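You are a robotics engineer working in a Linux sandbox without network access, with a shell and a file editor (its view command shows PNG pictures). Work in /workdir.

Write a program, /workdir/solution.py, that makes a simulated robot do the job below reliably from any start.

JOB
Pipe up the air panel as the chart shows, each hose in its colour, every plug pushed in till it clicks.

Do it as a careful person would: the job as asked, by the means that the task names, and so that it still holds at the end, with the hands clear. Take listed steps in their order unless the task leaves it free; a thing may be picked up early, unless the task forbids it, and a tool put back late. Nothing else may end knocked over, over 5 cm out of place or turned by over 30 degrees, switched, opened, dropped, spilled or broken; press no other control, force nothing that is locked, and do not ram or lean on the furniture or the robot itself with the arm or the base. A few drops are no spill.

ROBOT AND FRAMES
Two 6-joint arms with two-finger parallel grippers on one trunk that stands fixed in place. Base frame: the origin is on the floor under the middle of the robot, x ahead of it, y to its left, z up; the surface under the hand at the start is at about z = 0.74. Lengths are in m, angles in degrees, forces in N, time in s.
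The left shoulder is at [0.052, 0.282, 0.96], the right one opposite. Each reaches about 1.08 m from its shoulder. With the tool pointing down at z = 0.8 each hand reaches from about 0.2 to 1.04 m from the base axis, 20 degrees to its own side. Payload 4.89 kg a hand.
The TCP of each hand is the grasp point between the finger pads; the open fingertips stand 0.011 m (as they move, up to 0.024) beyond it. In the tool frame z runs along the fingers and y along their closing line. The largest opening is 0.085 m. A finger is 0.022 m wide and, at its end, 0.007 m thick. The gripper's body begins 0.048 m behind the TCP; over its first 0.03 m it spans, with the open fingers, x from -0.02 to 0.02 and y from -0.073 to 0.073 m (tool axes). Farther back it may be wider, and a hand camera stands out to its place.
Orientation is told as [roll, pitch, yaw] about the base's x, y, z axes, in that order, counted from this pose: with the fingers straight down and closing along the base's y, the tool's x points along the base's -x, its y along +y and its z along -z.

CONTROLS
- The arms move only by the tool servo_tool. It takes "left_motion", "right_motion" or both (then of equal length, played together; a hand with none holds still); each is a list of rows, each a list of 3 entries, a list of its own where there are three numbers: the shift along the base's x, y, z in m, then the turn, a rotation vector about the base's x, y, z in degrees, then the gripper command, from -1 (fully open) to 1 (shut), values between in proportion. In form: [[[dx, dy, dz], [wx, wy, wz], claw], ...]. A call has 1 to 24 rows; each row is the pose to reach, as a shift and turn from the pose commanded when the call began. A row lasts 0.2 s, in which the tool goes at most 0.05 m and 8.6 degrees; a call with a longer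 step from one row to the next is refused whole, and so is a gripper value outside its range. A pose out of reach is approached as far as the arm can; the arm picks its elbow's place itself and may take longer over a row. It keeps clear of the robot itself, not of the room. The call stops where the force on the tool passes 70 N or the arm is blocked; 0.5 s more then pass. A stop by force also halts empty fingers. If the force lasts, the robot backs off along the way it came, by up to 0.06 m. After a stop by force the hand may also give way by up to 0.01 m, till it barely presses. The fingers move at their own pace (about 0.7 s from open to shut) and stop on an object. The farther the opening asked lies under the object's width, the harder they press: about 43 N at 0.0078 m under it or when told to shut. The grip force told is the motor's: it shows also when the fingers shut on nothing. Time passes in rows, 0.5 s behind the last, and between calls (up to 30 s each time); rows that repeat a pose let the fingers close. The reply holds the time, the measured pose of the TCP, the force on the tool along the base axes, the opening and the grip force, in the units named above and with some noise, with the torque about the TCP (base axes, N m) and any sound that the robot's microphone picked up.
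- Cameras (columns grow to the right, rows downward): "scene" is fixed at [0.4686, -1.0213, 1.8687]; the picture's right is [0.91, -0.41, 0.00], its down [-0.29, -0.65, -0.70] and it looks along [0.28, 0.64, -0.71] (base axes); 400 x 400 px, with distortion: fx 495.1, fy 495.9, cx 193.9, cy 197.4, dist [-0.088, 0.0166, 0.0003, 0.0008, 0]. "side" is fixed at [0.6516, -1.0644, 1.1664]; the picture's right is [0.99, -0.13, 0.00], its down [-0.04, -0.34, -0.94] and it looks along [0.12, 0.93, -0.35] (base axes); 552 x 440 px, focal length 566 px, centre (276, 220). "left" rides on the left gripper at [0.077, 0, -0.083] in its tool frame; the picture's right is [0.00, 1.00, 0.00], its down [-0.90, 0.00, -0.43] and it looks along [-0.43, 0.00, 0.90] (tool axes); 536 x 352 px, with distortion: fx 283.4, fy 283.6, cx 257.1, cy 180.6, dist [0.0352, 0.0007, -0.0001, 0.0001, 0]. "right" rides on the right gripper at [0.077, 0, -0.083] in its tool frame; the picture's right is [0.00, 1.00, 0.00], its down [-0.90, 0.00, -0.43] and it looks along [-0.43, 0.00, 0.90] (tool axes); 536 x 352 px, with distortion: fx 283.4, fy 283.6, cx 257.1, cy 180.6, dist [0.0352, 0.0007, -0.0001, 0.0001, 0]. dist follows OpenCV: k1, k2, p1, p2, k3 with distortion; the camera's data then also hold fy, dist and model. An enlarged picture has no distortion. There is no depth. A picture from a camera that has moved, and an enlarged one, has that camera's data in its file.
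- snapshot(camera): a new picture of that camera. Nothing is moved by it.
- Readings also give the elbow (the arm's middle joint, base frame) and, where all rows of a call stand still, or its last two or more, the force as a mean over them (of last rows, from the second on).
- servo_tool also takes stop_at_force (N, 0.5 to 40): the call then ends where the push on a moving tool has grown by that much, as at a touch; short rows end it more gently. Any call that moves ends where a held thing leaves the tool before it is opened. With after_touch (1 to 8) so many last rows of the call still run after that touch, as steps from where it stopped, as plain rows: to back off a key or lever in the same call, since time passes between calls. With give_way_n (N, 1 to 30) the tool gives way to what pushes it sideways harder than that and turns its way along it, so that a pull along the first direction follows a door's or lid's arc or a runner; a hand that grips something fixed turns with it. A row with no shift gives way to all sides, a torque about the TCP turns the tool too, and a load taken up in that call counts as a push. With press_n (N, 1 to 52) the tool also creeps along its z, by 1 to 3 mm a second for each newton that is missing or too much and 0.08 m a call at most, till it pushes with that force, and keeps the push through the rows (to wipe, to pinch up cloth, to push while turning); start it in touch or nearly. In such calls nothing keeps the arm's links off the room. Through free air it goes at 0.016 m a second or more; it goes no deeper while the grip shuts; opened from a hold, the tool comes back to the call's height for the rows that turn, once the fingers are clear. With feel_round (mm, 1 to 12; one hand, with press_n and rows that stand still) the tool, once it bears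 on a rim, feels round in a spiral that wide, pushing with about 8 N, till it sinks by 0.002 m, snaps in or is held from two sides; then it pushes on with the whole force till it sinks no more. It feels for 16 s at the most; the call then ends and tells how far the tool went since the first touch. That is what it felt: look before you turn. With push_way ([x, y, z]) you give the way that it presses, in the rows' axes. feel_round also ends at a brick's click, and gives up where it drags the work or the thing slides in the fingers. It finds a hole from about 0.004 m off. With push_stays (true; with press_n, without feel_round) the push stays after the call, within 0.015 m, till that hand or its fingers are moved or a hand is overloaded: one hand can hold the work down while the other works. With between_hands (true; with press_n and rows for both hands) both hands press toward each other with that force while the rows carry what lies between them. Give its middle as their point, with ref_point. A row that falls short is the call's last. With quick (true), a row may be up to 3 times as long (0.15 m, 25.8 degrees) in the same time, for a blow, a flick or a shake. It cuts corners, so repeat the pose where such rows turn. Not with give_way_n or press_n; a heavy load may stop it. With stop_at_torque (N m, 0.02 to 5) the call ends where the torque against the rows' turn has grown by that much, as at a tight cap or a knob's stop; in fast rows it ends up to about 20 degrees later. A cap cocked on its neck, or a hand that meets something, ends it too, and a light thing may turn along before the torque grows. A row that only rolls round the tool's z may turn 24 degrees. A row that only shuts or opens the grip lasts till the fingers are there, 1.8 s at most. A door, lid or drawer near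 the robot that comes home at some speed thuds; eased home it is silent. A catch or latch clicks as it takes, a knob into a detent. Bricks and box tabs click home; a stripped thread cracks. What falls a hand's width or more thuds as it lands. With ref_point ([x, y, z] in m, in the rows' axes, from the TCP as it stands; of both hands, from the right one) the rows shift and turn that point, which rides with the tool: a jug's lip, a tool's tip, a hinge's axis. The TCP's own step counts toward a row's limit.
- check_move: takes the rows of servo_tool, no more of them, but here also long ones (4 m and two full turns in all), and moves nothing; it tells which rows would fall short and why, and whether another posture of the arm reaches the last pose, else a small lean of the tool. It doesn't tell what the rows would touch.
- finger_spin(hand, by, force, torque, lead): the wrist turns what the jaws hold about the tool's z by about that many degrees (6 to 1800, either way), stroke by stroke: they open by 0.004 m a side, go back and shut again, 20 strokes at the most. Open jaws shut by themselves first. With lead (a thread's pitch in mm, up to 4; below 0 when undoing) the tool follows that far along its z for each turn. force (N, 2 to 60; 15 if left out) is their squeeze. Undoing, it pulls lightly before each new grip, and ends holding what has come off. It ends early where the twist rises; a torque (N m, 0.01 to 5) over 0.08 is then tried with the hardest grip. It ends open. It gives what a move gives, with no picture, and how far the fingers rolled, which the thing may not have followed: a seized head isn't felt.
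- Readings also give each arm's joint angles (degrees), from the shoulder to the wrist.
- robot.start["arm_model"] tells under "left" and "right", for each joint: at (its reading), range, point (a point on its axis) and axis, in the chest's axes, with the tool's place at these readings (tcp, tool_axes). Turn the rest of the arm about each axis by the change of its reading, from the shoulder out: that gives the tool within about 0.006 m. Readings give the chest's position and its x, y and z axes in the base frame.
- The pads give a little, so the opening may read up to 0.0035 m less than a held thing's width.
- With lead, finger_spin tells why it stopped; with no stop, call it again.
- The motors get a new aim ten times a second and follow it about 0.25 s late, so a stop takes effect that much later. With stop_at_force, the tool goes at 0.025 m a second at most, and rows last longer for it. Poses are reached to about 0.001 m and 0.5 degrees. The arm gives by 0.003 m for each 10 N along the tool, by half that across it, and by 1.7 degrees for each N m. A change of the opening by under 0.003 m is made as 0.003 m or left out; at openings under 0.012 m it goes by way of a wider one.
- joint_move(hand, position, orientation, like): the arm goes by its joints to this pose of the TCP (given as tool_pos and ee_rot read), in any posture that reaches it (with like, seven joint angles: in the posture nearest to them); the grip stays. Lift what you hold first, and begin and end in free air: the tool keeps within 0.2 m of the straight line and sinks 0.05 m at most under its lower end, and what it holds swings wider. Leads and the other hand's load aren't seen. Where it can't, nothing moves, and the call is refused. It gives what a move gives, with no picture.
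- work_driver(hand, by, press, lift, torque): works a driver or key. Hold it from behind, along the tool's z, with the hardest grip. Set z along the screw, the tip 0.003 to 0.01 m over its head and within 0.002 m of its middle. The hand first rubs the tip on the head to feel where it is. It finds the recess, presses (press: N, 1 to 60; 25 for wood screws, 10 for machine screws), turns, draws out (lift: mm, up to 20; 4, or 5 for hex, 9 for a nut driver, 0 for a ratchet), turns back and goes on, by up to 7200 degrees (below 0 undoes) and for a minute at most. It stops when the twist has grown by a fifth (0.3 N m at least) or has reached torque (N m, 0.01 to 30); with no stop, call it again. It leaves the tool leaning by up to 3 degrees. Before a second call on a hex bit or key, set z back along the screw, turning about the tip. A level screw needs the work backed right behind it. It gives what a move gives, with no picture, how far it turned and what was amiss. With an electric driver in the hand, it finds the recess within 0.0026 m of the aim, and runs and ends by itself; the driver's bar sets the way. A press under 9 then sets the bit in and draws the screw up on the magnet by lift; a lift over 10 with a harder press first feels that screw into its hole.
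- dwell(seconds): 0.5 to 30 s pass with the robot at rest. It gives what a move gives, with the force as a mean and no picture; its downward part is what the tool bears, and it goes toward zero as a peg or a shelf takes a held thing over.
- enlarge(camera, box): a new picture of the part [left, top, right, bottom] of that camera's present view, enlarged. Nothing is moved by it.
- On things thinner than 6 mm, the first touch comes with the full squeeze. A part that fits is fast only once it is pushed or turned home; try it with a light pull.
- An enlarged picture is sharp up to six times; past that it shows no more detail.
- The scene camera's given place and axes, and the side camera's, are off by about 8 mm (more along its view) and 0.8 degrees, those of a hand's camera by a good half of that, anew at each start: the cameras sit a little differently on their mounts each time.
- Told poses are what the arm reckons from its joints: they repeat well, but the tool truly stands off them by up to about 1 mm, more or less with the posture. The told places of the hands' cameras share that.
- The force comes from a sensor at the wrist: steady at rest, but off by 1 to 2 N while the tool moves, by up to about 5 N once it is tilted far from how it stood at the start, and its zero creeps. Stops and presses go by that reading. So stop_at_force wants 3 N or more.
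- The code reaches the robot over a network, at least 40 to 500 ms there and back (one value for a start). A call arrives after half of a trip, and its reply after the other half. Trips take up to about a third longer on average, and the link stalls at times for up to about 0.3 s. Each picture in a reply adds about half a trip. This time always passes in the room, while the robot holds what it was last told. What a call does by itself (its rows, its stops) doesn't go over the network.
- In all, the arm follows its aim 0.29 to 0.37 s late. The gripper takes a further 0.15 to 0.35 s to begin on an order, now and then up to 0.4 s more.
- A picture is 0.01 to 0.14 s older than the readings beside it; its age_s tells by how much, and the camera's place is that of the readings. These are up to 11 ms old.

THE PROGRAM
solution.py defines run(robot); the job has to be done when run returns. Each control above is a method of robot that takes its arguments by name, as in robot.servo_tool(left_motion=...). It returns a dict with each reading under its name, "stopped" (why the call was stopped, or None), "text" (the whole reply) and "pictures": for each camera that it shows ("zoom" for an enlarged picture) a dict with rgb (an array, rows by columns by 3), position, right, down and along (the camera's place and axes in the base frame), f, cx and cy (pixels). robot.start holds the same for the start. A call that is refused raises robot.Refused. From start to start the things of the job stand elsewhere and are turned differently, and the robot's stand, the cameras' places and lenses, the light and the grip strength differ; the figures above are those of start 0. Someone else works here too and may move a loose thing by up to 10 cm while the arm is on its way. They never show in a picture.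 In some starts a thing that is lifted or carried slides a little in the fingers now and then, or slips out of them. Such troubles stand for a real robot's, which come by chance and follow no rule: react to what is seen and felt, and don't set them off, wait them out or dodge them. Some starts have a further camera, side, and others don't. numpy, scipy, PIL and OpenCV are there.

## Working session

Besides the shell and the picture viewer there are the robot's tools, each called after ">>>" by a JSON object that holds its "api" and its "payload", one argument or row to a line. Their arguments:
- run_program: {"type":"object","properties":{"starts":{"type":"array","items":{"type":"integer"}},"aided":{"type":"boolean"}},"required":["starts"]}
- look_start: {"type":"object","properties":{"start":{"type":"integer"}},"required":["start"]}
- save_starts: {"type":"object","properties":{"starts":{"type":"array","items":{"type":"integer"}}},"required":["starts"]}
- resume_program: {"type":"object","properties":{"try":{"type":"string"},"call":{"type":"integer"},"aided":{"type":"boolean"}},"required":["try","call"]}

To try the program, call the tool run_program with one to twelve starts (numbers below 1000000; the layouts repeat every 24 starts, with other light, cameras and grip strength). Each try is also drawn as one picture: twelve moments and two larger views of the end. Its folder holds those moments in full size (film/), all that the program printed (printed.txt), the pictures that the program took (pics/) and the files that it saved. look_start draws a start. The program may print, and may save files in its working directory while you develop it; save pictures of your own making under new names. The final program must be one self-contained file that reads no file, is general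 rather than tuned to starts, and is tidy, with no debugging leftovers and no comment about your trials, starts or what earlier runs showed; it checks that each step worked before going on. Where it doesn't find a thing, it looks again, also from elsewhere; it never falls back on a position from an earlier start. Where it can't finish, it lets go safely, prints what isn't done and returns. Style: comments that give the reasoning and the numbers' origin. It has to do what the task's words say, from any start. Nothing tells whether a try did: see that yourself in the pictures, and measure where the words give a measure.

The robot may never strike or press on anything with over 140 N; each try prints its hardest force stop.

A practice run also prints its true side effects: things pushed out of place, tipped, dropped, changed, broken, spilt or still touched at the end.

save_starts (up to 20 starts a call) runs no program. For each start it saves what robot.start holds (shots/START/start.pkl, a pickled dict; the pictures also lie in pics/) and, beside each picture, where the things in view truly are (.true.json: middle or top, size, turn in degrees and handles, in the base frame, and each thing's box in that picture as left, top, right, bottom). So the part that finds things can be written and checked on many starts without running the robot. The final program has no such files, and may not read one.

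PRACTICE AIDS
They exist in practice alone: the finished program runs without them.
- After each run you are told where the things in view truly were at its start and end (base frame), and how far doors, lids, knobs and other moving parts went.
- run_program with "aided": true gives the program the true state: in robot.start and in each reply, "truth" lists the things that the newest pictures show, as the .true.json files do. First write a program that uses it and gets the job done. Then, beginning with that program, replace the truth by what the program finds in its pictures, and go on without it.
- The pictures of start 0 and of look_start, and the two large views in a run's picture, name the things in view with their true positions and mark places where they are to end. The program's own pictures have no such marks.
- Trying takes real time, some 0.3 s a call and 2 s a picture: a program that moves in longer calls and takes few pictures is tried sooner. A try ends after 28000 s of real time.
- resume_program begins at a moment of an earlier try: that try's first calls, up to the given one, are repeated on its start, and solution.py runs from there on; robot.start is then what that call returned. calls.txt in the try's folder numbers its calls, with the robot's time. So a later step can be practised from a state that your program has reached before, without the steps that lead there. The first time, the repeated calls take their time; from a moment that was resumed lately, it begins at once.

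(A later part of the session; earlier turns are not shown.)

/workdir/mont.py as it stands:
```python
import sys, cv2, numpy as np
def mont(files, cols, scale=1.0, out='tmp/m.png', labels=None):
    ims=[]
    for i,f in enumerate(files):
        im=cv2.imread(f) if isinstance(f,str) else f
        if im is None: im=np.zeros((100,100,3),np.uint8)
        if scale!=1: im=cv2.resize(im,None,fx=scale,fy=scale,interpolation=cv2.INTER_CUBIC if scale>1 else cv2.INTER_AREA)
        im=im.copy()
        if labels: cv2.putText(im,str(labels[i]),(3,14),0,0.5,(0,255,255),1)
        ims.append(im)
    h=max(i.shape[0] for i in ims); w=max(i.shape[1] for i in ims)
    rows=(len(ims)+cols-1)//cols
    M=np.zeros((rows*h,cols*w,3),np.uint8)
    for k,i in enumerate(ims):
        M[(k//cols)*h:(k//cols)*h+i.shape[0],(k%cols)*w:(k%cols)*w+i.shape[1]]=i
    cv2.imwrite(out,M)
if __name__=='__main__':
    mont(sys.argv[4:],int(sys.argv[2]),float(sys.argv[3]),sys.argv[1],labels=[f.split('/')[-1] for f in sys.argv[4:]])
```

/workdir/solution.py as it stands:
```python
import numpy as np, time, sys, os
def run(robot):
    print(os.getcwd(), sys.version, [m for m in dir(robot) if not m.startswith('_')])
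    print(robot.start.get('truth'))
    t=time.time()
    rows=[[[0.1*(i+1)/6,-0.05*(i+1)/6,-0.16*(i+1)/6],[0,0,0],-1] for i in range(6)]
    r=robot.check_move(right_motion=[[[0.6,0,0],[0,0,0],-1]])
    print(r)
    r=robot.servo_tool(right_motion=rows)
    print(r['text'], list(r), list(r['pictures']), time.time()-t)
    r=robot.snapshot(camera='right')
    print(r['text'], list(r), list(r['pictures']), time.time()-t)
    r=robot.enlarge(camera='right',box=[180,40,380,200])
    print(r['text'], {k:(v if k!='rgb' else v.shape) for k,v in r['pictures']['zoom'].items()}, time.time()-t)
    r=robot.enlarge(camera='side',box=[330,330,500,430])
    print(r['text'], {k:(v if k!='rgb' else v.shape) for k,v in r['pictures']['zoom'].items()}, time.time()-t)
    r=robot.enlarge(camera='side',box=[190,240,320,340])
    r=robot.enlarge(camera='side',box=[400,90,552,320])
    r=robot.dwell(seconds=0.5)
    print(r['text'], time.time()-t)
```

>>> {"api": "run_program", "payload": {
  "starts": [0],
  "aided": true
}}

```text
start 0: the program ran to its end; ended at 5 s after 8 calls; force stops 0; side effects: none; picture: runs/003_start0/film.png
truly, at the start (base frame, m): blue air hose middle [0.857, 0.149, 0.743]; blue plug middle [0.852, -0.018, 0.746], turned -173.0 degrees; blue plug middle [0.862, 0.317, 0.746], turned -173.0 degrees; green air hose middle [0.886, 0.074, 0.743]; green plug middle [0.864, -0.092, 0.746], turned 180.0 degrees; green plug middle [0.908, 0.241, 0.746], turned 179.0 degrees; orange air hose middle [0.961, 0.16, 0.743]; orange plug middle [0.925, -0.005, 0.746], turned 178.0 degrees; orange plug middle [0.996, 0.324, 0.746], turned 177.0 degrees; blue air hose middle [0.904, -0.317, 0.744]; blue plug middle [0.902, -0.149, 0.746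], turned -155.0 degrees; blue plug middle [0.907, -0.485, 0.746], turned 176.0 degrees; green air hose middle [0.95, -0.377, 0.743]; green plug middle [0.954, -0.209, 0.746], turned 179.0 degrees; green plug middle [0.947, -0.545, 0.746], turned 179.0 degrees; orange air hose middle [0.905, -0.29, 0.743]
truly, at the end (base frame, m): blue air hose middle [0.857, 0.149, 0.743]; blue plug middle [0.852, -0.018, 0.746], turned -173.0 degrees; blue plug middle [0.862, 0.317, 0.746], turned -173.0 degrees; green air hose middle [0.886, 0.074, 0.743]; green plug middle [0.864, -0.092, 0.746], turned 180.0 degrees; green plug middle [0.908, 0.241, 0.746], turned 179.0 degrees; orange air hose middle [0.961, 0.16, 0.743]; orange plug middle [0.925, -0.005, 0.746], turned 178.0 degrees; orange plug middle [0.996, 0.324, 0.746], turned 177.0 degrees; blue air hose middle [0.904, -0.317, 0.744]; blue plug middle [0.902, -0.149, 0.746], turned -155.0 degrees; blue plug middle [0.907, -0.485, 0.746], turned 176.0 degrees; green air hose middle [0.95, -0.377, 0.743]; green plug middle [0.954, -0.209, 0.746], turned 179.0 degrees; green plug middle [0.947, -0.545, 0.746], turned 179.0 degrees; orange air hose middle [0.905, -0.29, 0.743]
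finger_force: 0.2
left_joint angles: [3.3, 18.8, 0.0, 86.9, 105.6, 90.0, 3.2]
left_elbow: [0.1959, 0.405, 1.3622]
right_tool_pos: [0.7449, -0.3346, 0.8647]
right_ee_rot: [0.0, 0.1, 0.0]
right_force: [-0.3, 0.0, 0.4]
right_ft_torque: [0.0, -0.05, 0.0]
right_width: 0.0853
right_finger_force: 0.2
right_joint angles: [-4.1, 34.7, 0.0, 86.4, 120.9, 90.0, -4.1]
right_elbow: [0.302, -0.4298, 1.3087]
right joints allow a turn about the tool's z of: [180.0, -170.0]
chest position: [0.0001, 0.0001, 0.9598]
chest axes: [[1.0, 0.0, 0.0], [0.0, 1.0, 0.0], [0.0, 0.0, 1.0]] ['stopped', 'text', 'time', 'left_tool_pos', 'left_ee_rot', 'left_force', 'left_ft_torque', 'left_width', 'left_finger_force', 'left_joint angles', 'left_elbow', 'right_tool_pos', 'right_ee_rot', 'right_force', 'right_ft_torque', 'right_width', 'right_finger_force', 'right_joint angles', 'right_elbow', "right joints allow a turn about the tool's z of", 'chest position', 'chest axes', 'truth', 'pictures'] [] 2.2452213764190674
taken ['stopped', 'text', 'taken', 'truth', 'pictures'] ['right'] 3.4185128211975098
2.21 times; it has an f, cx and cy of its own {'position': array([ 0.6676, -0.3341,  0.9474]), 'right': array([0.0017, 1.    , 0.0012]), 'down': array([ 0.9025, -0.002 ,  0.4307]), 'along': array([ 4.307e-01,  5.000e-04, -9.025e-01]), 'f': 627.0, 'cx': 218.0, 'cy': 307.9, 'age_s': 0.024, 'rgb': (351, 536, 3)} 4.375427484512329
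3.25 times; it has an f, cx and cy of its own {'position': array([ 0.6516, -1.0644,  1.1664]), 'right': array([ 0.9918, -0.1281,  0.    ]), 'down': array([-0.0444, -0.3436, -0.9381]), 'along': array([ 0.1201,  0.9304, -0.3464]), 'f': 1838.5, 'cx': -175.3, 'cy': -274.4, 'age_s': 0.109, 'rgb': (440, 552, 3)} 5.285703420639038
time: 4.9
left_tool_pos: [0.6654, 0.2514, 1.014]
left_ee_rot: [0.0, 0.1, 0.0]
left_force: [-0.5, 0.2, 0.0]
left_mean force: [-0.31, 0.02, 0.32]
left_ft_torque: [-0.02, -0.08, -0.01]
left_width: 0.0853
left_finger_force: 0.1
left_joint angles: [3.3, 18.8, 0.0, 86.9, 105.6, 90.0, 3.2]
left_elbow: [0.1959, 0.405, 1.3622]
right_tool_pos: [0.7447, -0.3347, 0.8646]
right_ee_rot: [0.0, 0.0, 0.0]
right_force: [-0.3, -0.1, 0.5]
right_mean force: [-0.42, 0.13, 0.4]
right_ft_torque: [0.01, -0.02, 0.01]
right_width: 0.0853
right_finger_force: 0.1
right_joint angles: [-4.1, 34.6, 0.0, 86.5, 121.1, 90.0, -4.1]
right_elbow: [0.3011, -0.43, 1.3099]
chest position: [0.0001, 0.0001, 0.9598]
chest axes: [[1.0, 0.0, 0.0], [0.0, 1.0, 0.0], [0.0, 0.0, 1.0]] 8.584628105163574
```

```bash
cd /workdir; ls -R runs/003_start0; head -30 runs/003_start0/printed.txt | cut -c1-900; cat runs/003_start0/calls.txt | cut -c1-200; python3 mont.py tmp/a.png 3 1.2 runs/003_start0/pics/00[1-9]*.png
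```

```text
runs/003_start0:
calls.txt
film
film.png
pics
printed.txt
solution.py

runs/003_start0/film:
00_0s.png
01_0s.png
02_0s.png
03_0s.png
04_0s.png
05_0s.png
06_5s.png
07_5s.png
08_5s.png
09_5s.png
10_5s.png
11_5s.png

runs/003_start0/pics:
000_left.json
000_left.png
000_right.json
000_right.png
000_scene.json
000_scene.png
000_side.json
000_side.png
003_right.json
003_right.png
004_zoom.json
004_zoom.png
005_zoom.json
005_zoom.png
006_zoom.json
006_zoom.png
007_zoom.json
007_zoom.png
/workdir/runs/003_start0 3.13.15 (main, Aug  5 2026, 12:25:43) [GCC 15.3.0] ['Refused', 'start']
[{'name': 'blue air hose', 'centre': [0.857, 0.149, 0.743], 'corners': [[0.861, 0.291, 0.746], [0.861, 0.291, 0.746], [0.853, 0.008, 0.746], [0.853, 0.008, 0.746]], 'top_z': 0.746}, {'name': 'blue plug', 'centre': [0.852, -0.018, 0.746], 'size': [0.013, 0.015, 0.036], 'yaw': -173.0, 'tilt': 90, 'foot_top_z': [0.74, 0.753]}, {'name': 'blue plug', 'centre': [0.862, 0.317, 0.746], 'size': [0.013, 0.015, 0.036], 'yaw': -173.0, 'tilt': 90, 'foot_top_z': [0.74, 0.753]}, {'name': 'green air hose', 'centre': [0.886, 0.074, 0.743], 'corners': [[0.904, 0.215, 0.746], [0.867, -0.067, 0.746], [0.867, -0.067, 0.746], [0.904, 0.215, 0.746]], 'top_z': 0.746}, {'name': 'green plug', 'centre': [0.864, -0.092, 0.746], 'size': [0.013, 0.015, 0.036], 'yaw': 180.0, 'tilt': 90, 'foot_top_z': [0.74, 0.753]}, {'name': 'green plug', 'centre': [0.908, 0.241, 0.746], 'size': [0.013, 0.015, 0.036], 'yaw': 179.0, 't
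{'stopped': None, 'text': 'right hand would fall short: row 1 (row 1: joint 3 at its end (1 is at the shoulder); short by 0.327 m and 0.0 degrees; no clear posture reaches the last pose from here)', 'right hand would fall short': 'row 1 (row 1: joint 3 at its end (1 is at the shoulder); short by 0.327 m and 0.0 degrees; no clear posture reaches the last pose from here)', 'truth': [{'name': 'blue air hose', 'centre': [0.857, 0.149, 0.743], 'corners': [[0.861, 0.291, 0.746], [0.861, 0.291, 0.746], [0.853, 0.008, 0.746], [0.853, 0.008, 0.746]], 'top_z': 0.746}, {'name': 'blue plug', 'centre': [0.852, -0.018, 0.746], 'size': [0.013, 0.015, 0.036], 'yaw': -173.0, 'tilt': 90, 'foot_top_z': [0.74, 0.753]}, {'name': 'blue plug', 'centre': [0.862, 0.317, 0.746], 'size': [0.013, 0.015, 0.036], 'yaw': -173.0, 'tilt': 90, 'foot_top_z': [0.74, 0.753]}, {'name': 'green air hose', 'centre': [0.886, 0.0
time: 2.2
left_tool_pos: [0.6653, 0.2514, 1.014]
left_ee_rot: [0.0, 0.1, 0.0]
left_force: [-0.6, -0.2, 0.4]
left_ft_torque: [0.03, -0.09, 0.01]
left_width: 0.0853
left_finger_force: 0.2
left_joint angles: [3.3, 18.8, 0.0, 86.9, 105.6, 90.0, 3.2]
left_elbow: [0.1959, 0.405, 1.3622]
right_tool_pos: [0.7449, -0.3346, 0.8647]
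right_ee_rot: [0.0, 0.1, 0.0]
right_force: [-0.3, 0.0, 0.4]
right_ft_torque: [0.0, -0.05, 0.0]
right_width: 0.0853
right_finger_force: 0.2
right_joint angles: [-4.1, 34.7, 0.0, 86.4, 120.9, 90.0, -4.1]
right_elbow: [0.302, -0.4298, 1.3087]
right joints allow a turn about the tool's z of: [180.0, -170.0]
chest position: [0.0001, 0.0001, 0.9598]
chest axes: [[1.0, 0.0, 0.0], [0.0, 1.0, 0.0], [0.0, 0.0, 1.0]] ['stopped', 'text', 'time', 'left_tool_pos', 'left_ee_rot', 'left_force', 'left_ft_torque', 'left_width', 'left_finger_force', 'left_joint angles', 'left_elbow', 'right_tool_pos', 'right_ee_rot', 'right_force', 'right_ft_torque', 'right_width', 'right_finger_force', 'right_joint angles', 'right_elbow', "right joints allow a turn about the tool's z of", 'chest position', 'chest axes', 'truth', 'pictures'] [] 2.2452213764190674
taken ['stopped', 'text', 'taken', 'truth', 'pictures'] ['right'] 3.4185128211975098
2.21 times; it has an f, cx and cy of its own {'position': array([ 0.6676, -0.3341,  0.9474]), 'right': array([0.0017, 1.    , 0.0012]), 'down': array([ 0.9025, -0.002 ,  0.4307]), 'along': array([ 4.307e-01,  5.000e-04, -9.025e-01]), 'f': 627.0, 'cx': 218.0, 'cy': 307.9, 'age_s': 0.024, 'rgb': (351, 536, 3)} 4.375427484512329
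3.25 times; it has an f, cx and cy of its own {'position': array([ 0.6516, -1.0644,  1.1664]), 'right': array([ 0.9918, -0.1281,  0.    ]), 'down': array([-0.0444, -0.3436, -0.9381]), 'along': array([ 0.1201,  0.9304, -0.3464]), 'f': 1838.5, 'cx': -175.3, 'cy': -274.4, 'age_s': 0.109, 'rgb': (440, 552, 3)} 5.285703420639038
time: 4.9
left_tool_pos: [0.6654, 0.2514, 1.014]
left_ee_rot: [0.0, 0.1, 0.0]
left_force: [-0.5, 0.2, 0.0]
1 0.1 s check_move
2 2.2 s servo_tool
3 2.4 s snapshot
4 2.7 s enlarge
5 3.0 s enlarge
6 3.3 s enlarge
7 3.6 s enlarge
8 4.9 s dwell
```

View /workdir/tmp/a.png

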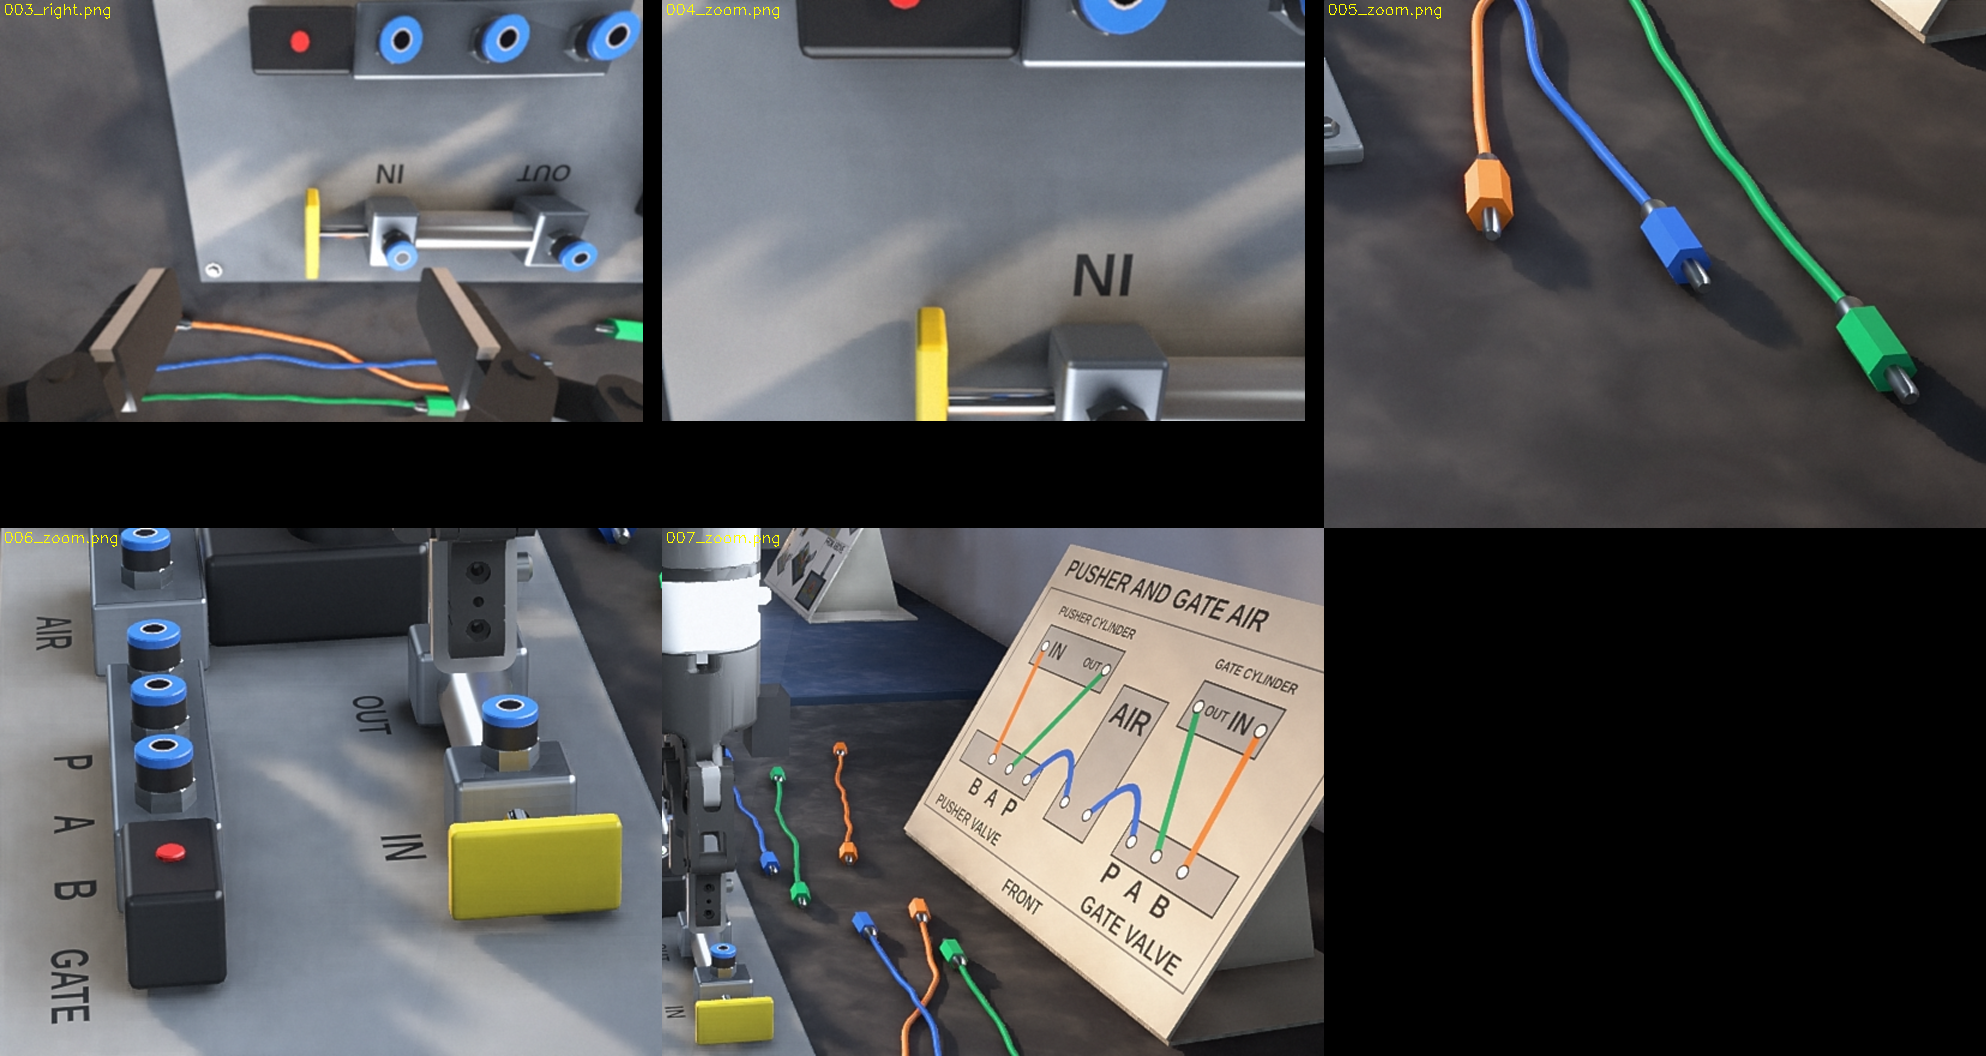

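```bash
cd /workdir; cat > lib0.py <<'EOF'
import numpy as np, cv2, pickle, time
from scipy.spatial.transform import Rotation as Rot
UP=np.array([0,0,1.]); R0=np.diag([-1.,1,-1])
def unit(v): v=np.asarray(v,float); return v/np.linalg.norm(v,axis=-1,keepdims=True)
def rpy2R(e): return Rot.from_euler('xyz',e,degrees=True).as_matrix()@R0
def rot(axis,deg): return Rot.from_rotvec(unit(axis)*np.radians(deg)).as_matrix()
L1,L2,D4,D5,D6=0.425,0.392,0.134,0.1,0.2421
BASE=np.array([0.06,-0.42,0.96]); MIR=np.diag([1.,-1,1])
LO=np.array([-170,-95,2,-66,-170,-175.]); HI=np.array([170,112,164,273,170,175.])
def fk(arm,q):
    a,b,c,d_,e,f=np.radians(q)
    er=np.array([np.cos(a),np.sin(a),0]); et=np.array([-np.sin(a),np.cos(a),0])
    el=BASE+L1*(np.sin(b)*er+np.cos(b)*UP); w1=el+L2*(np.sin(b+c)*er+np.cos(b+c)*UP)
    th=b+c-d_; d=np.cos(th)*er-np.sin(th)*UP; n=-(np.sin(th)*er+np.cos(th)*UP)
    z=n*np.sin(e)+et*np.cos(e); x=-d*np.cos(f)-np.cross(z,d)*np.sin(f)
    p=w1+D4*et+D5*d+D6*z; R=np.stack([x,np.cross(z,x),z],1)
    return (MIR@p,MIR@R@MIR) if arm=='left' else (p,R)
def ik(arm,p,R,flip=False):
    if arm=='left': p=MIR@p; R=MIR@R@MIR
    z=R[:,2]; x=R[:,0]; w=p-D6*z-BASE; r=np.hypot(w[0],w[1])
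    if r<D4+.01: return None
    a=np.arctan2(w[1],w[0])-np.arcsin(D4/r)
    er=np.array([np.cos(a),np.sin(a),0]); et=np.array([-np.sin(a),np.cos(a),0])
    e=np.arccos(np.clip(z@et,-1,1))*(-1 if flip else 1)
    n=(z-et*np.cos(e))/np.sin(e); th=np.arctan2(-n@er,-n[2]); d=np.cos(th)*er-np.sin(th)*UP
    f=np.arctan2(-x@np.cross(z,d),-x@d)
    v=w-D5*d; u,h=v@er,v[2]; cc=(u*u+h*h-L1*L1-L2*L2)/(2*L1*L2)
    if abs(cc)>1: return None
    c=np.arccos(cc); b=np.arctan2(u,h)-np.arctan2(L2*np.sin(c),L1+L2*np.cos(c))
    q=np.degrees([a,b,c,b+c-th,e,f]); q[3]=(q[3]+76.5)%360-76.5
    return q
class Bot:
    def __init__(s,robot):
        s.r=robot; s.last=robot.start; s.grip={'left':-1,'right':-1}; s.n=0
        for a in s.grip:
            w=s.last[a+'_width']; s.grip[a]=1 if s.last[a+'_finger_force']>10 else float(np.clip(1-2*w/0.085,-1,1))
    def pose(s,a): return np.array(s.last[a+'_tool_pos']),rpy2R(s.last[a+'_ee_rot'])
    def q(s,a): return np.delete(np.array(s.last[a+'_joint angles']),2)
    def rows(s,a,poses,**kw):
        p0,R0_=s.pose(a)
        for i in range(0,len(poses),24):
            ch=poses[i:i+24]
            rows=[[list(map(float,p-p0)),list(map(float,Rot.from_matrix(R@R0_.T).as_rotvec(degrees=True))),float(s.grip[a])] for p,R in ch]
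            s.last=s.r.servo_tool(**{a+'_motion':rows},**kw); p0,R0_=ch[-1]
            if s.last['stopped']: print('STOP',s.last['stopped']); break
        return s.last
    def line(s,a,p,R=None,step=0.04,**kw):
        p0,Ra=s.pose(a); R=Ra if R is None else R; p=np.array(p,float)
        w=Rot.from_matrix(R@Ra.T).as_rotvec()
        n=int(max(1,np.ceil(np.linalg.norm(p-p0)/step),np.ceil(np.degrees(np.linalg.norm(w))/7.5)))
        return s.rows(a,[(p0+(p-p0)*k/n,Rot.from_rotvec(w*k/n).as_matrix()@Ra) for k in range(1,n+1)],**kw)
    def joint(s,a,p,R,step=0.04):
        p=np.array(p,float); q0=s.q(a); q1=ik(a,p,R); assert q1 is not None,'reach'
        assert (q1>LO).all() and (q1<HI).all(),q1
        pa,Ra=s.pose(a); pf,Rf=fk(a,q0); off=pa-pf
        T=np.linspace(0,1,400); out=[]; lp,lR=pa,Ra
        for t in T[1:]:
            pp,RR=fk(a,q0+(q1-q0)*t); pp=pp+off*(1-t)
            if np.linalg.norm(pp-lp)>step or Rot.from_matrix(RR@lR.T).magnitude()>np.radians(7.3) or t==1: out.append((pp,RR)); lp,lR=pp,RR
        return s.rows(a,out)
    def open(s,a,w):
        s.grip[a]=float(np.clip(1-2*w/0.085,-1,1))
        s.last=s.r.servo_tool(**{a+'_motion':[[[0,0,0],[0,0,0],s.grip[a]]]}); return s.last
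    def keep(s,pic,name):
        pic=dict(pic); pic['state']={k:v for k,v in s.last.items() if k not in('pictures','text')}
        pickle.dump(pic,open(f'{name}.pkl','wb')); cv2.imwrite(f'{name}.png',pic['rgb'][:,:,::-1]); return pic
    def snap(s,c,name): 
        r=s.r.snapshot(camera=c); s.truth=r.get('truth'); return s.keep(r['pictures'][c],name)
    def zoom(s,c,box,name): 
        r=s.r.enlarge(camera=c,box=[int(b) for b in box]); s.truth=r.get('truth'); return s.keep(r['pictures']['zoom'],name)
    def zoom_at(s,c,P,half,name):
        pic=s.r.start['pictures'].get(c) if c in('scene','side') else None
        if c in ('scene','side'):
            pic=pickle.load(open(f'/workdir/shots/{START}/start.pkl','rb'))['pictures'][c]
        else:
            p,R=s.pose(c); pic=dict(position=p+R@[.077,0,-.083],right=R@[0,1,0],down=R@[-.9026,0,-.4305],along=R@[-.4305,0,.9026],f=283.4,cx=257.1,cy=180.6,rgb=np.zeros((352,536)))
        u=project(pic,P); d=(np.array(P)-pic['position'])@pic['along']; h=half*pic['f']/d; H,W=pic['rgb'].shape[:2]
        return s.zoom(c,[max(0,u[0]-h*W/H),max(0,u[1]-h),min(W,u[0]+h*W/H),min(H,u[1]+h)],name)
    def show(s,a,tag=''):
        l=s.last; print(tag,l['time'],l[a+'_tool_pos'],l[a+'_ee_rot'],'F',l.get(a+'_mean force',l[a+'_force']),'T',l[a+'_ft_torque'],'w',l[a+'_width'],l[a+'_finger_force'],'q',s.q(a),l['stopped'],{k:v for k,v in l.items() if not k.startswith(('left','right','chest','time','text','stopped','truth','pictures','arm_model'))})
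def project(pic,P):
    d=np.asarray(P,float)-pic['position']; z=d@pic['along']; x=d@pic['right']/z; y=d@pic['down']/z
    if 'dist' in pic:
        k1,k2,p1,p2,k3=pic['dist']; r=x*x+y*y; g=1+k1*r+k2*r*r+k3*r**3
        x,y=x*g+2*p1*x*y+p2*(r+2*x*x),y*g+p1*(r+2*y*y)+2*p2*x*y
    return np.stack([pic['cx']+pic['f']*x,pic['cy']+pic.get('fy',pic['f'])*y],-1)
def ray(pic,uv):
    uv=np.asarray(uv,float); x=(uv[...,0]-pic['cx'])/pic['f']; y=(uv[...,1]-pic['cy'])/pic.get('fy',pic['f'])
    if 'dist' in pic:
        k1,k2,p1,p2,k3=pic['dist']; x0,y0=x,y
        for _ in range(8):
            r=x*x+y*y; g=1+k1*r+k2*r*r+k3*r**3
            x,y=(x0-2*p1*x*y-p2*(r+2*x*x))/g,(y0-p1*(r+2*y*y)-2*p2*x*y)/g
    return unit(x[...,None]*pic['right']+y[...,None]*pic['down']+pic['along'])
def onplane(pic,uv,z):
    d=ray(pic,uv); return pic['position']+d*((z-pic['position'][2])/d[...,2:3])
def toolR(z,x):
    z=unit(z); x=unit(np.array(x,float)-z*(np.array(x,float)@z)); return np.stack([x,np.cross(z,x),z],1)
CAMP=np.array([.077,0,-.083]); CAMR=np.array([[0,1,0],[-.9026,0,-.4305],[-.4305,0,.9026]]).T
def campose(eye,target,up,row=0.):
    """tool pose with camera at eye, target seen `row` degrees above the centre, image-up toward up"""
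    f=unit(np.array(target,float)-eye); dn=-unit(np.array(up,float)-f*(np.array(up,float)@f)); rt=np.cross(dn,f)
    C=np.stack([rt,dn,f],1)@rot([1,0,0],-row); R=C@CAMR.T
    U,_,Vt=np.linalg.svd(R); R=U@Vt
    return np.array(eye)-R@CAMP,R
START=0
EOF
cat > e.py <<'EOF'
def run(robot):
    b=Bot(robot)
    k=0
    for a,eye,tg,up in [('right',[.72,-.22,1.05],[.73,-.22,.78],[-1,0,0]),('right',[.72,-.08,1.05],[.73,-.08,.78],[-1,0,0]),('right',[.72,0.04,1.05],[.73,0.04,.78],[-1,0,0]),
                        ('right',[.53,-.1,1.02],[.73,-.1,.78],[0,0,-1]),('right',[.68,-.35,1.02],[.73,-.18,.78],[0,-1,0]),('right',[.6,-.1,1.18],[.73,-.1,.78],[-1,0,0]),('right',[.7,-.2,1.1],[.73,-.1,.78],[0,1,0])]:
        if k==0: b.line('left',[.5,.5,1.1])
        p,R=campose(eye,tg,up,8); print(ik(a,p,R))
        b.joint(a,p,R); b.last=robot.dwell(seconds=.5); b.show(a); print(fk(a,b.q(a))[0])
        b.snap(a,f'v{k}'); b.zoom(a,[130,50,390,220],f'z{k}'); k+=1
    b.line('right',[.7,-.5,.95],R0)
    for w in (.085,.03,.013):
        b.open('right',w); b.show('right'); b.snap('right',f'g{int(w*1000)}'); b.zoom_at('side',[.68,-.5,1.0],.09,f'gs{int(w*1000)}')
    b.joint('right',[.7,-.5,.95],rot(UP,90)@R0)
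    for w in (.013,.03,.085):
        b.open('right',w); b.show('right'); b.zoom_at('side',[.7,-.5,1.0],.09,f'gt{int(w*1000)}')
EOF
cat lib0.py e.py > solution.py; python3 -c "
from lib0 import *
print(fk('left',[3.26,18.81,86.89,105.62,89.97,3.23]), ik('left',np.array([0.6653, 0.2513, 1.014]),R0))
for a,eye,tg,up in [('right',[.72,-.22,1.05],[.73,-.22,.78],[-1,0,0]),('right',[.72,-.08,1.05],[.73,-.08,.78],[-1,0,0]),('right',[.72,0.04,1.05],[.73,0.04,.78],[-1,0,0]),('right',[.53,-.1,1.02],[.73,-.1,.78],[0,0,-1]),('right',[.68,-.35,1.02],[.73,-.18,.78],[0,-1,0]),('right',[.6,-.1,1.18],[.73,-.1,.78],[-1,0,0]),('right',[.7,-.2,1.1],[.73,-.1,.78],[0,1,0])]:
    p,R=campose(eye,tg,up,8); print(p,R[:,2],ik(a,p,R))
"
```

```text
(array([0.66544907, 0.25116993, 1.01398729]), array([[-9.99998850e-01,  5.22917064e-04, -1.42377878e-03],
       [ 5.23548776e-04,  9.99999765e-01, -4.43350115e-04],
       [ 1.42354661e-03, -4.44095023e-04, -9.99998888e-01]])) [  3.26050251  18.75054122  86.99024967 105.74079088  90.
   3.26050251]
[ 0.77223282 -0.22        0.94955234] [-0.26518535  0.         -0.96419745] [ 4.82379124 45.83183334 51.0117042  81.51747366 88.72220595  4.65185916]
[ 0.77223282 -0.08        0.94955234] [-0.26518535  0.         -0.96419745] [14.55248338 55.05085846 34.181967   74.32591442 86.17942223 14.05246978]
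[0.77223282 0.04       0.94955234] [-0.26518535  0.         -0.96419745] None
[ 0.63274141 -0.1         0.97243739] [ 0.37956125  0.         -0.92516661] [ 20.22868388  18.26802165 102.93525276 142.25786452  97.54126056
  18.82532106]
[ 0.6915132  -0.25186027  0.96473664] [ 0.19479083  0.29637649 -0.93499599] [ -3.71034788  18.62824796 100.37308787 129.614569    72.03953471
 -93.81859   ]
[ 0.6777287  -0.1         1.09768202] [ 0.00881552  0.         -0.99996114] [16.33037111 26.36589167 63.90645456 90.75706817 90.14201958 16.32977036]
[ 0.71046305 -0.21589478  0.98839408] [ 0.07666352  0.57045336 -0.81774426] [ -6.21314342  23.0212692   92.12175691 116.15708732  54.87237162
  82.42925401]
```

```bash
cd /workdir; sed -i "s/\[.72,0.04,1.05\]/[.65,0.04,1.05]/" e.py; cat lib0.py e.py > solution.py
```

```text
(no output)
```

>>> {"api": "run_program", "payload": {
  "starts": [0]
}}

```text
start 0: the program ran to its end; ended at 53 s after 46 calls; force stops 0; side effects: none; picture: runs/004_start0/film.png
truly, at the start (base frame, m): blue air hose middle [0.857, 0.149, 0.743]; blue plug middle [0.852, -0.018, 0.746], turned -173.0 degrees; blue plug middle [0.862, 0.317, 0.746], turned -173.0 degrees; green air hose middle [0.886, 0.074, 0.743]; green plug middle [0.864, -0.092, 0.746], turned 180.0 degrees; green plug middle [0.908, 0.241, 0.746], turned 179.0 degrees; orange air hose middle [0.961, 0.16, 0.743]; orange plug middle [0.925, -0.005, 0.746], turned 178.0 degrees; orange plug middle [0.996, 0.324, 0.746], turned 177.0 degrees; blue air hose middle [0.904, -0.317, 0.744]; blue plug middle [0.902, -0.149, 0.746], turned -155.0 degrees; blue plug middle [0.907, -0.485, 0.746], turned 176.0 degrees; green air hose middle [0.95, -0.377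, 0.743]; green plug middle [0.954, -0.209, 0.746], turned 179.0 degrees; green plug middle [0.947, -0.545, 0.746], turned 179.0 degrees; orange air hose middle [0.905, -0.29, 0.743]
truly, at the end (base frame, m): blue air hose middle [0.857, 0.149, 0.743]; blue plug middle [0.852, -0.018, 0.746], turned -173.0 degrees; blue plug middle [0.862, 0.317, 0.746], turned -173.0 degrees; green air hose middle [0.886, 0.074, 0.743]; green plug middle [0.864, -0.092, 0.746], turned 180.0 degrees; green plug middle [0.908, 0.241, 0.746], turned 179.0 degrees; orange air hose middle [0.961, 0.16, 0.743]; orange plug middle [0.925, -0.005, 0.746], turned 178.0 degrees; orange plug middle [0.996, 0.324, 0.746], turned 177.0 degrees; blue air hose middle [0.904, -0.317, 0.744]; blue plug middle [0.902, -0.149, 0.746], turned -155.0 degrees; blue plug middle [0.907, -0.485, 0.746], turned 176.0 degrees; green air hose middle [0.95, -0.377, 0.743]; green plug middle [0.954, -0.209, 0.746], turned 179.0 degrees; green plug middle [0.947, -0.545, 0.746], turned 179.0 degrees; orange air hose middle [0.905, -0.29, 0.743]
   74.32591442 86.17942223 14.05246978]
 9.3 [0.772, -0.0797, 0.9494] [0.0, 15.4, 0.0] F [-0.43, 0.12, -0.31] T [0.02, -0.07, 0.01] w 0.0853 0.1 q [14.6 55.  34.2 74.3 86.2 14.1] None {}
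[ 0.77178905 -0.07954118  0.9500846 ]
[24.98947927 47.11907585 48.72144478 94.93892132 89.57980375 24.98617311]
 13.0 [0.7255, 0.0396, 0.9656] [0.1, 1.1, 0.0] F [-0.3, -0.03, 0.16] T [0.0, -0.07, 0.0] w 0.0853 0.1 q [24.9 47.1 48.7 94.8 89.5 24.9] None {}
[0.72568166 0.03906098 0.96589315]
[ 20.22868388  18.26802165 102.93525276 142.25786452  97.54126056
  18.82532106]
 16.8 [0.633, -0.1004, 0.9728] [0.0, -22.5, 0.1] F [0.04, -0.19, 1.15] T [0.05, 0.08, 0.0] w 0.0853 0.0 q [ 20.2  18.2 103.1 142.5  97.5  18.7] None {}
[ 0.63252502 -0.10024113  0.97246452]
[ -3.71034788  18.62824796 100.37308787 129.614569    72.03953471
 -93.81859   ]
 22.2 [0.6915, -0.2512, 0.9641] [-12.6, -16.8, 93.5] F [-0.15, 0.35, 1.08] T [-0.06, 0.01, -0.03] w 0.0853 0.0 q [ -3.6  18.6 100.6 130.2  72.2 -93.5] None {}
[ 0.69172713 -0.2513248   0.96436609]
[16.33037111 26.36589167 63.90645456 90.75706817 90.14201958 16.32977036]
 27.6 [0.678, -0.1004, 1.0979] [0.0, -0.5, -0.2] F [0.25, -0.16, -0.09] T [-0.01, 0.05, 0.01] w 0.0853 0.2 q [16.3 26.4 63.8 90.7 90.2 16.5] None {}
[ 0.67824823 -0.10048039  1.09809251]
[ -6.21314342  23.0212692   92.12175691 116.15708732  54.87237162
  82.42925401]
 33.1 [0.7104, -0.2158, 0.9886] [6.9, 34.6, -85.9] F [0.33, 0.73, 0.5] T [-0.09, 0.06, 0.0] w 0.0853 0.0 q [ -6.2  23.   92.3 116.4  54.8  82.2] None {}
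[ 0.71013298 -0.21546334  0.9878157 ]
 38.3 [0.6994, -0.5, 0.95] [0.0, -0.1, -0.3] F [-0.17, 0.23, 0.18] T [-0.03, 0.01, 0.0] w 0.0853 0.0 q [-19.2  23.7  89.9 113.7  89.9 -18.9] None {}
 40.6 [0.6994, -0.5, 0.9499] [0.0, -0.1, -0.3] F [-0.17, 0.27, 0.17] T [-0.02, -0.02, 0.0] w 0.0297 0.0 q [-19.2  23.7  89.9 113.7  89.9 -18.9] None {}
 43.0 [0.6994, -0.5, 0.9499] [0.0, -0.1, -0.3] F [-0.21, 0.27, 0.16] T [-0.03, -0.04, 0.0] w 0.0127 0.1 q [-19.2  23.7  89.9 113.7  89.9 -18.9] None {}
 48.3 [0.7002, -0.5004, 0.9503] [0.2, -0.1, 90.2] F [-0.21, 0.41, 0.15] T [-0.06, -0.03, -0.01] w 0.0127 0.1 q [ -19.2   23.9   89.5  113.2   89.9 -109.4] None {}
 50.1 [0.7002, -0.5004, 0.9503] [0.2, -0.1, 90.2] F [-0.26, 0.38, 0.18] T [-0.06, -0.03, -0.01] w 0.0297 0.1 q [ -19.2   23.9   89.5  113.2   89.9 -109.4] None {}
 52.2 [0.7002, -0.5004, 0.9503] [0.2, -0.1, 90.2] F [-0.23, 0.36, 0.17] T [-0.06, 0.0, -0.01] w 0.0853 0.1 q [ -19.2   23.9   89.5  113.2   89.9 -109.4] None {}
```

```bash
cd /workdir/runs/004_start0; python3 ../../mont.py ../../tmp/a.png 3 1 v?.png z0.png z3.png; python3 ../../mont.py ../../tmp/b.png 3 1 g85.png g30.png g13.png gs85.png gs30.png gs13.png gt85.png gt30.png gt13.png
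```

```text
(no output)
```

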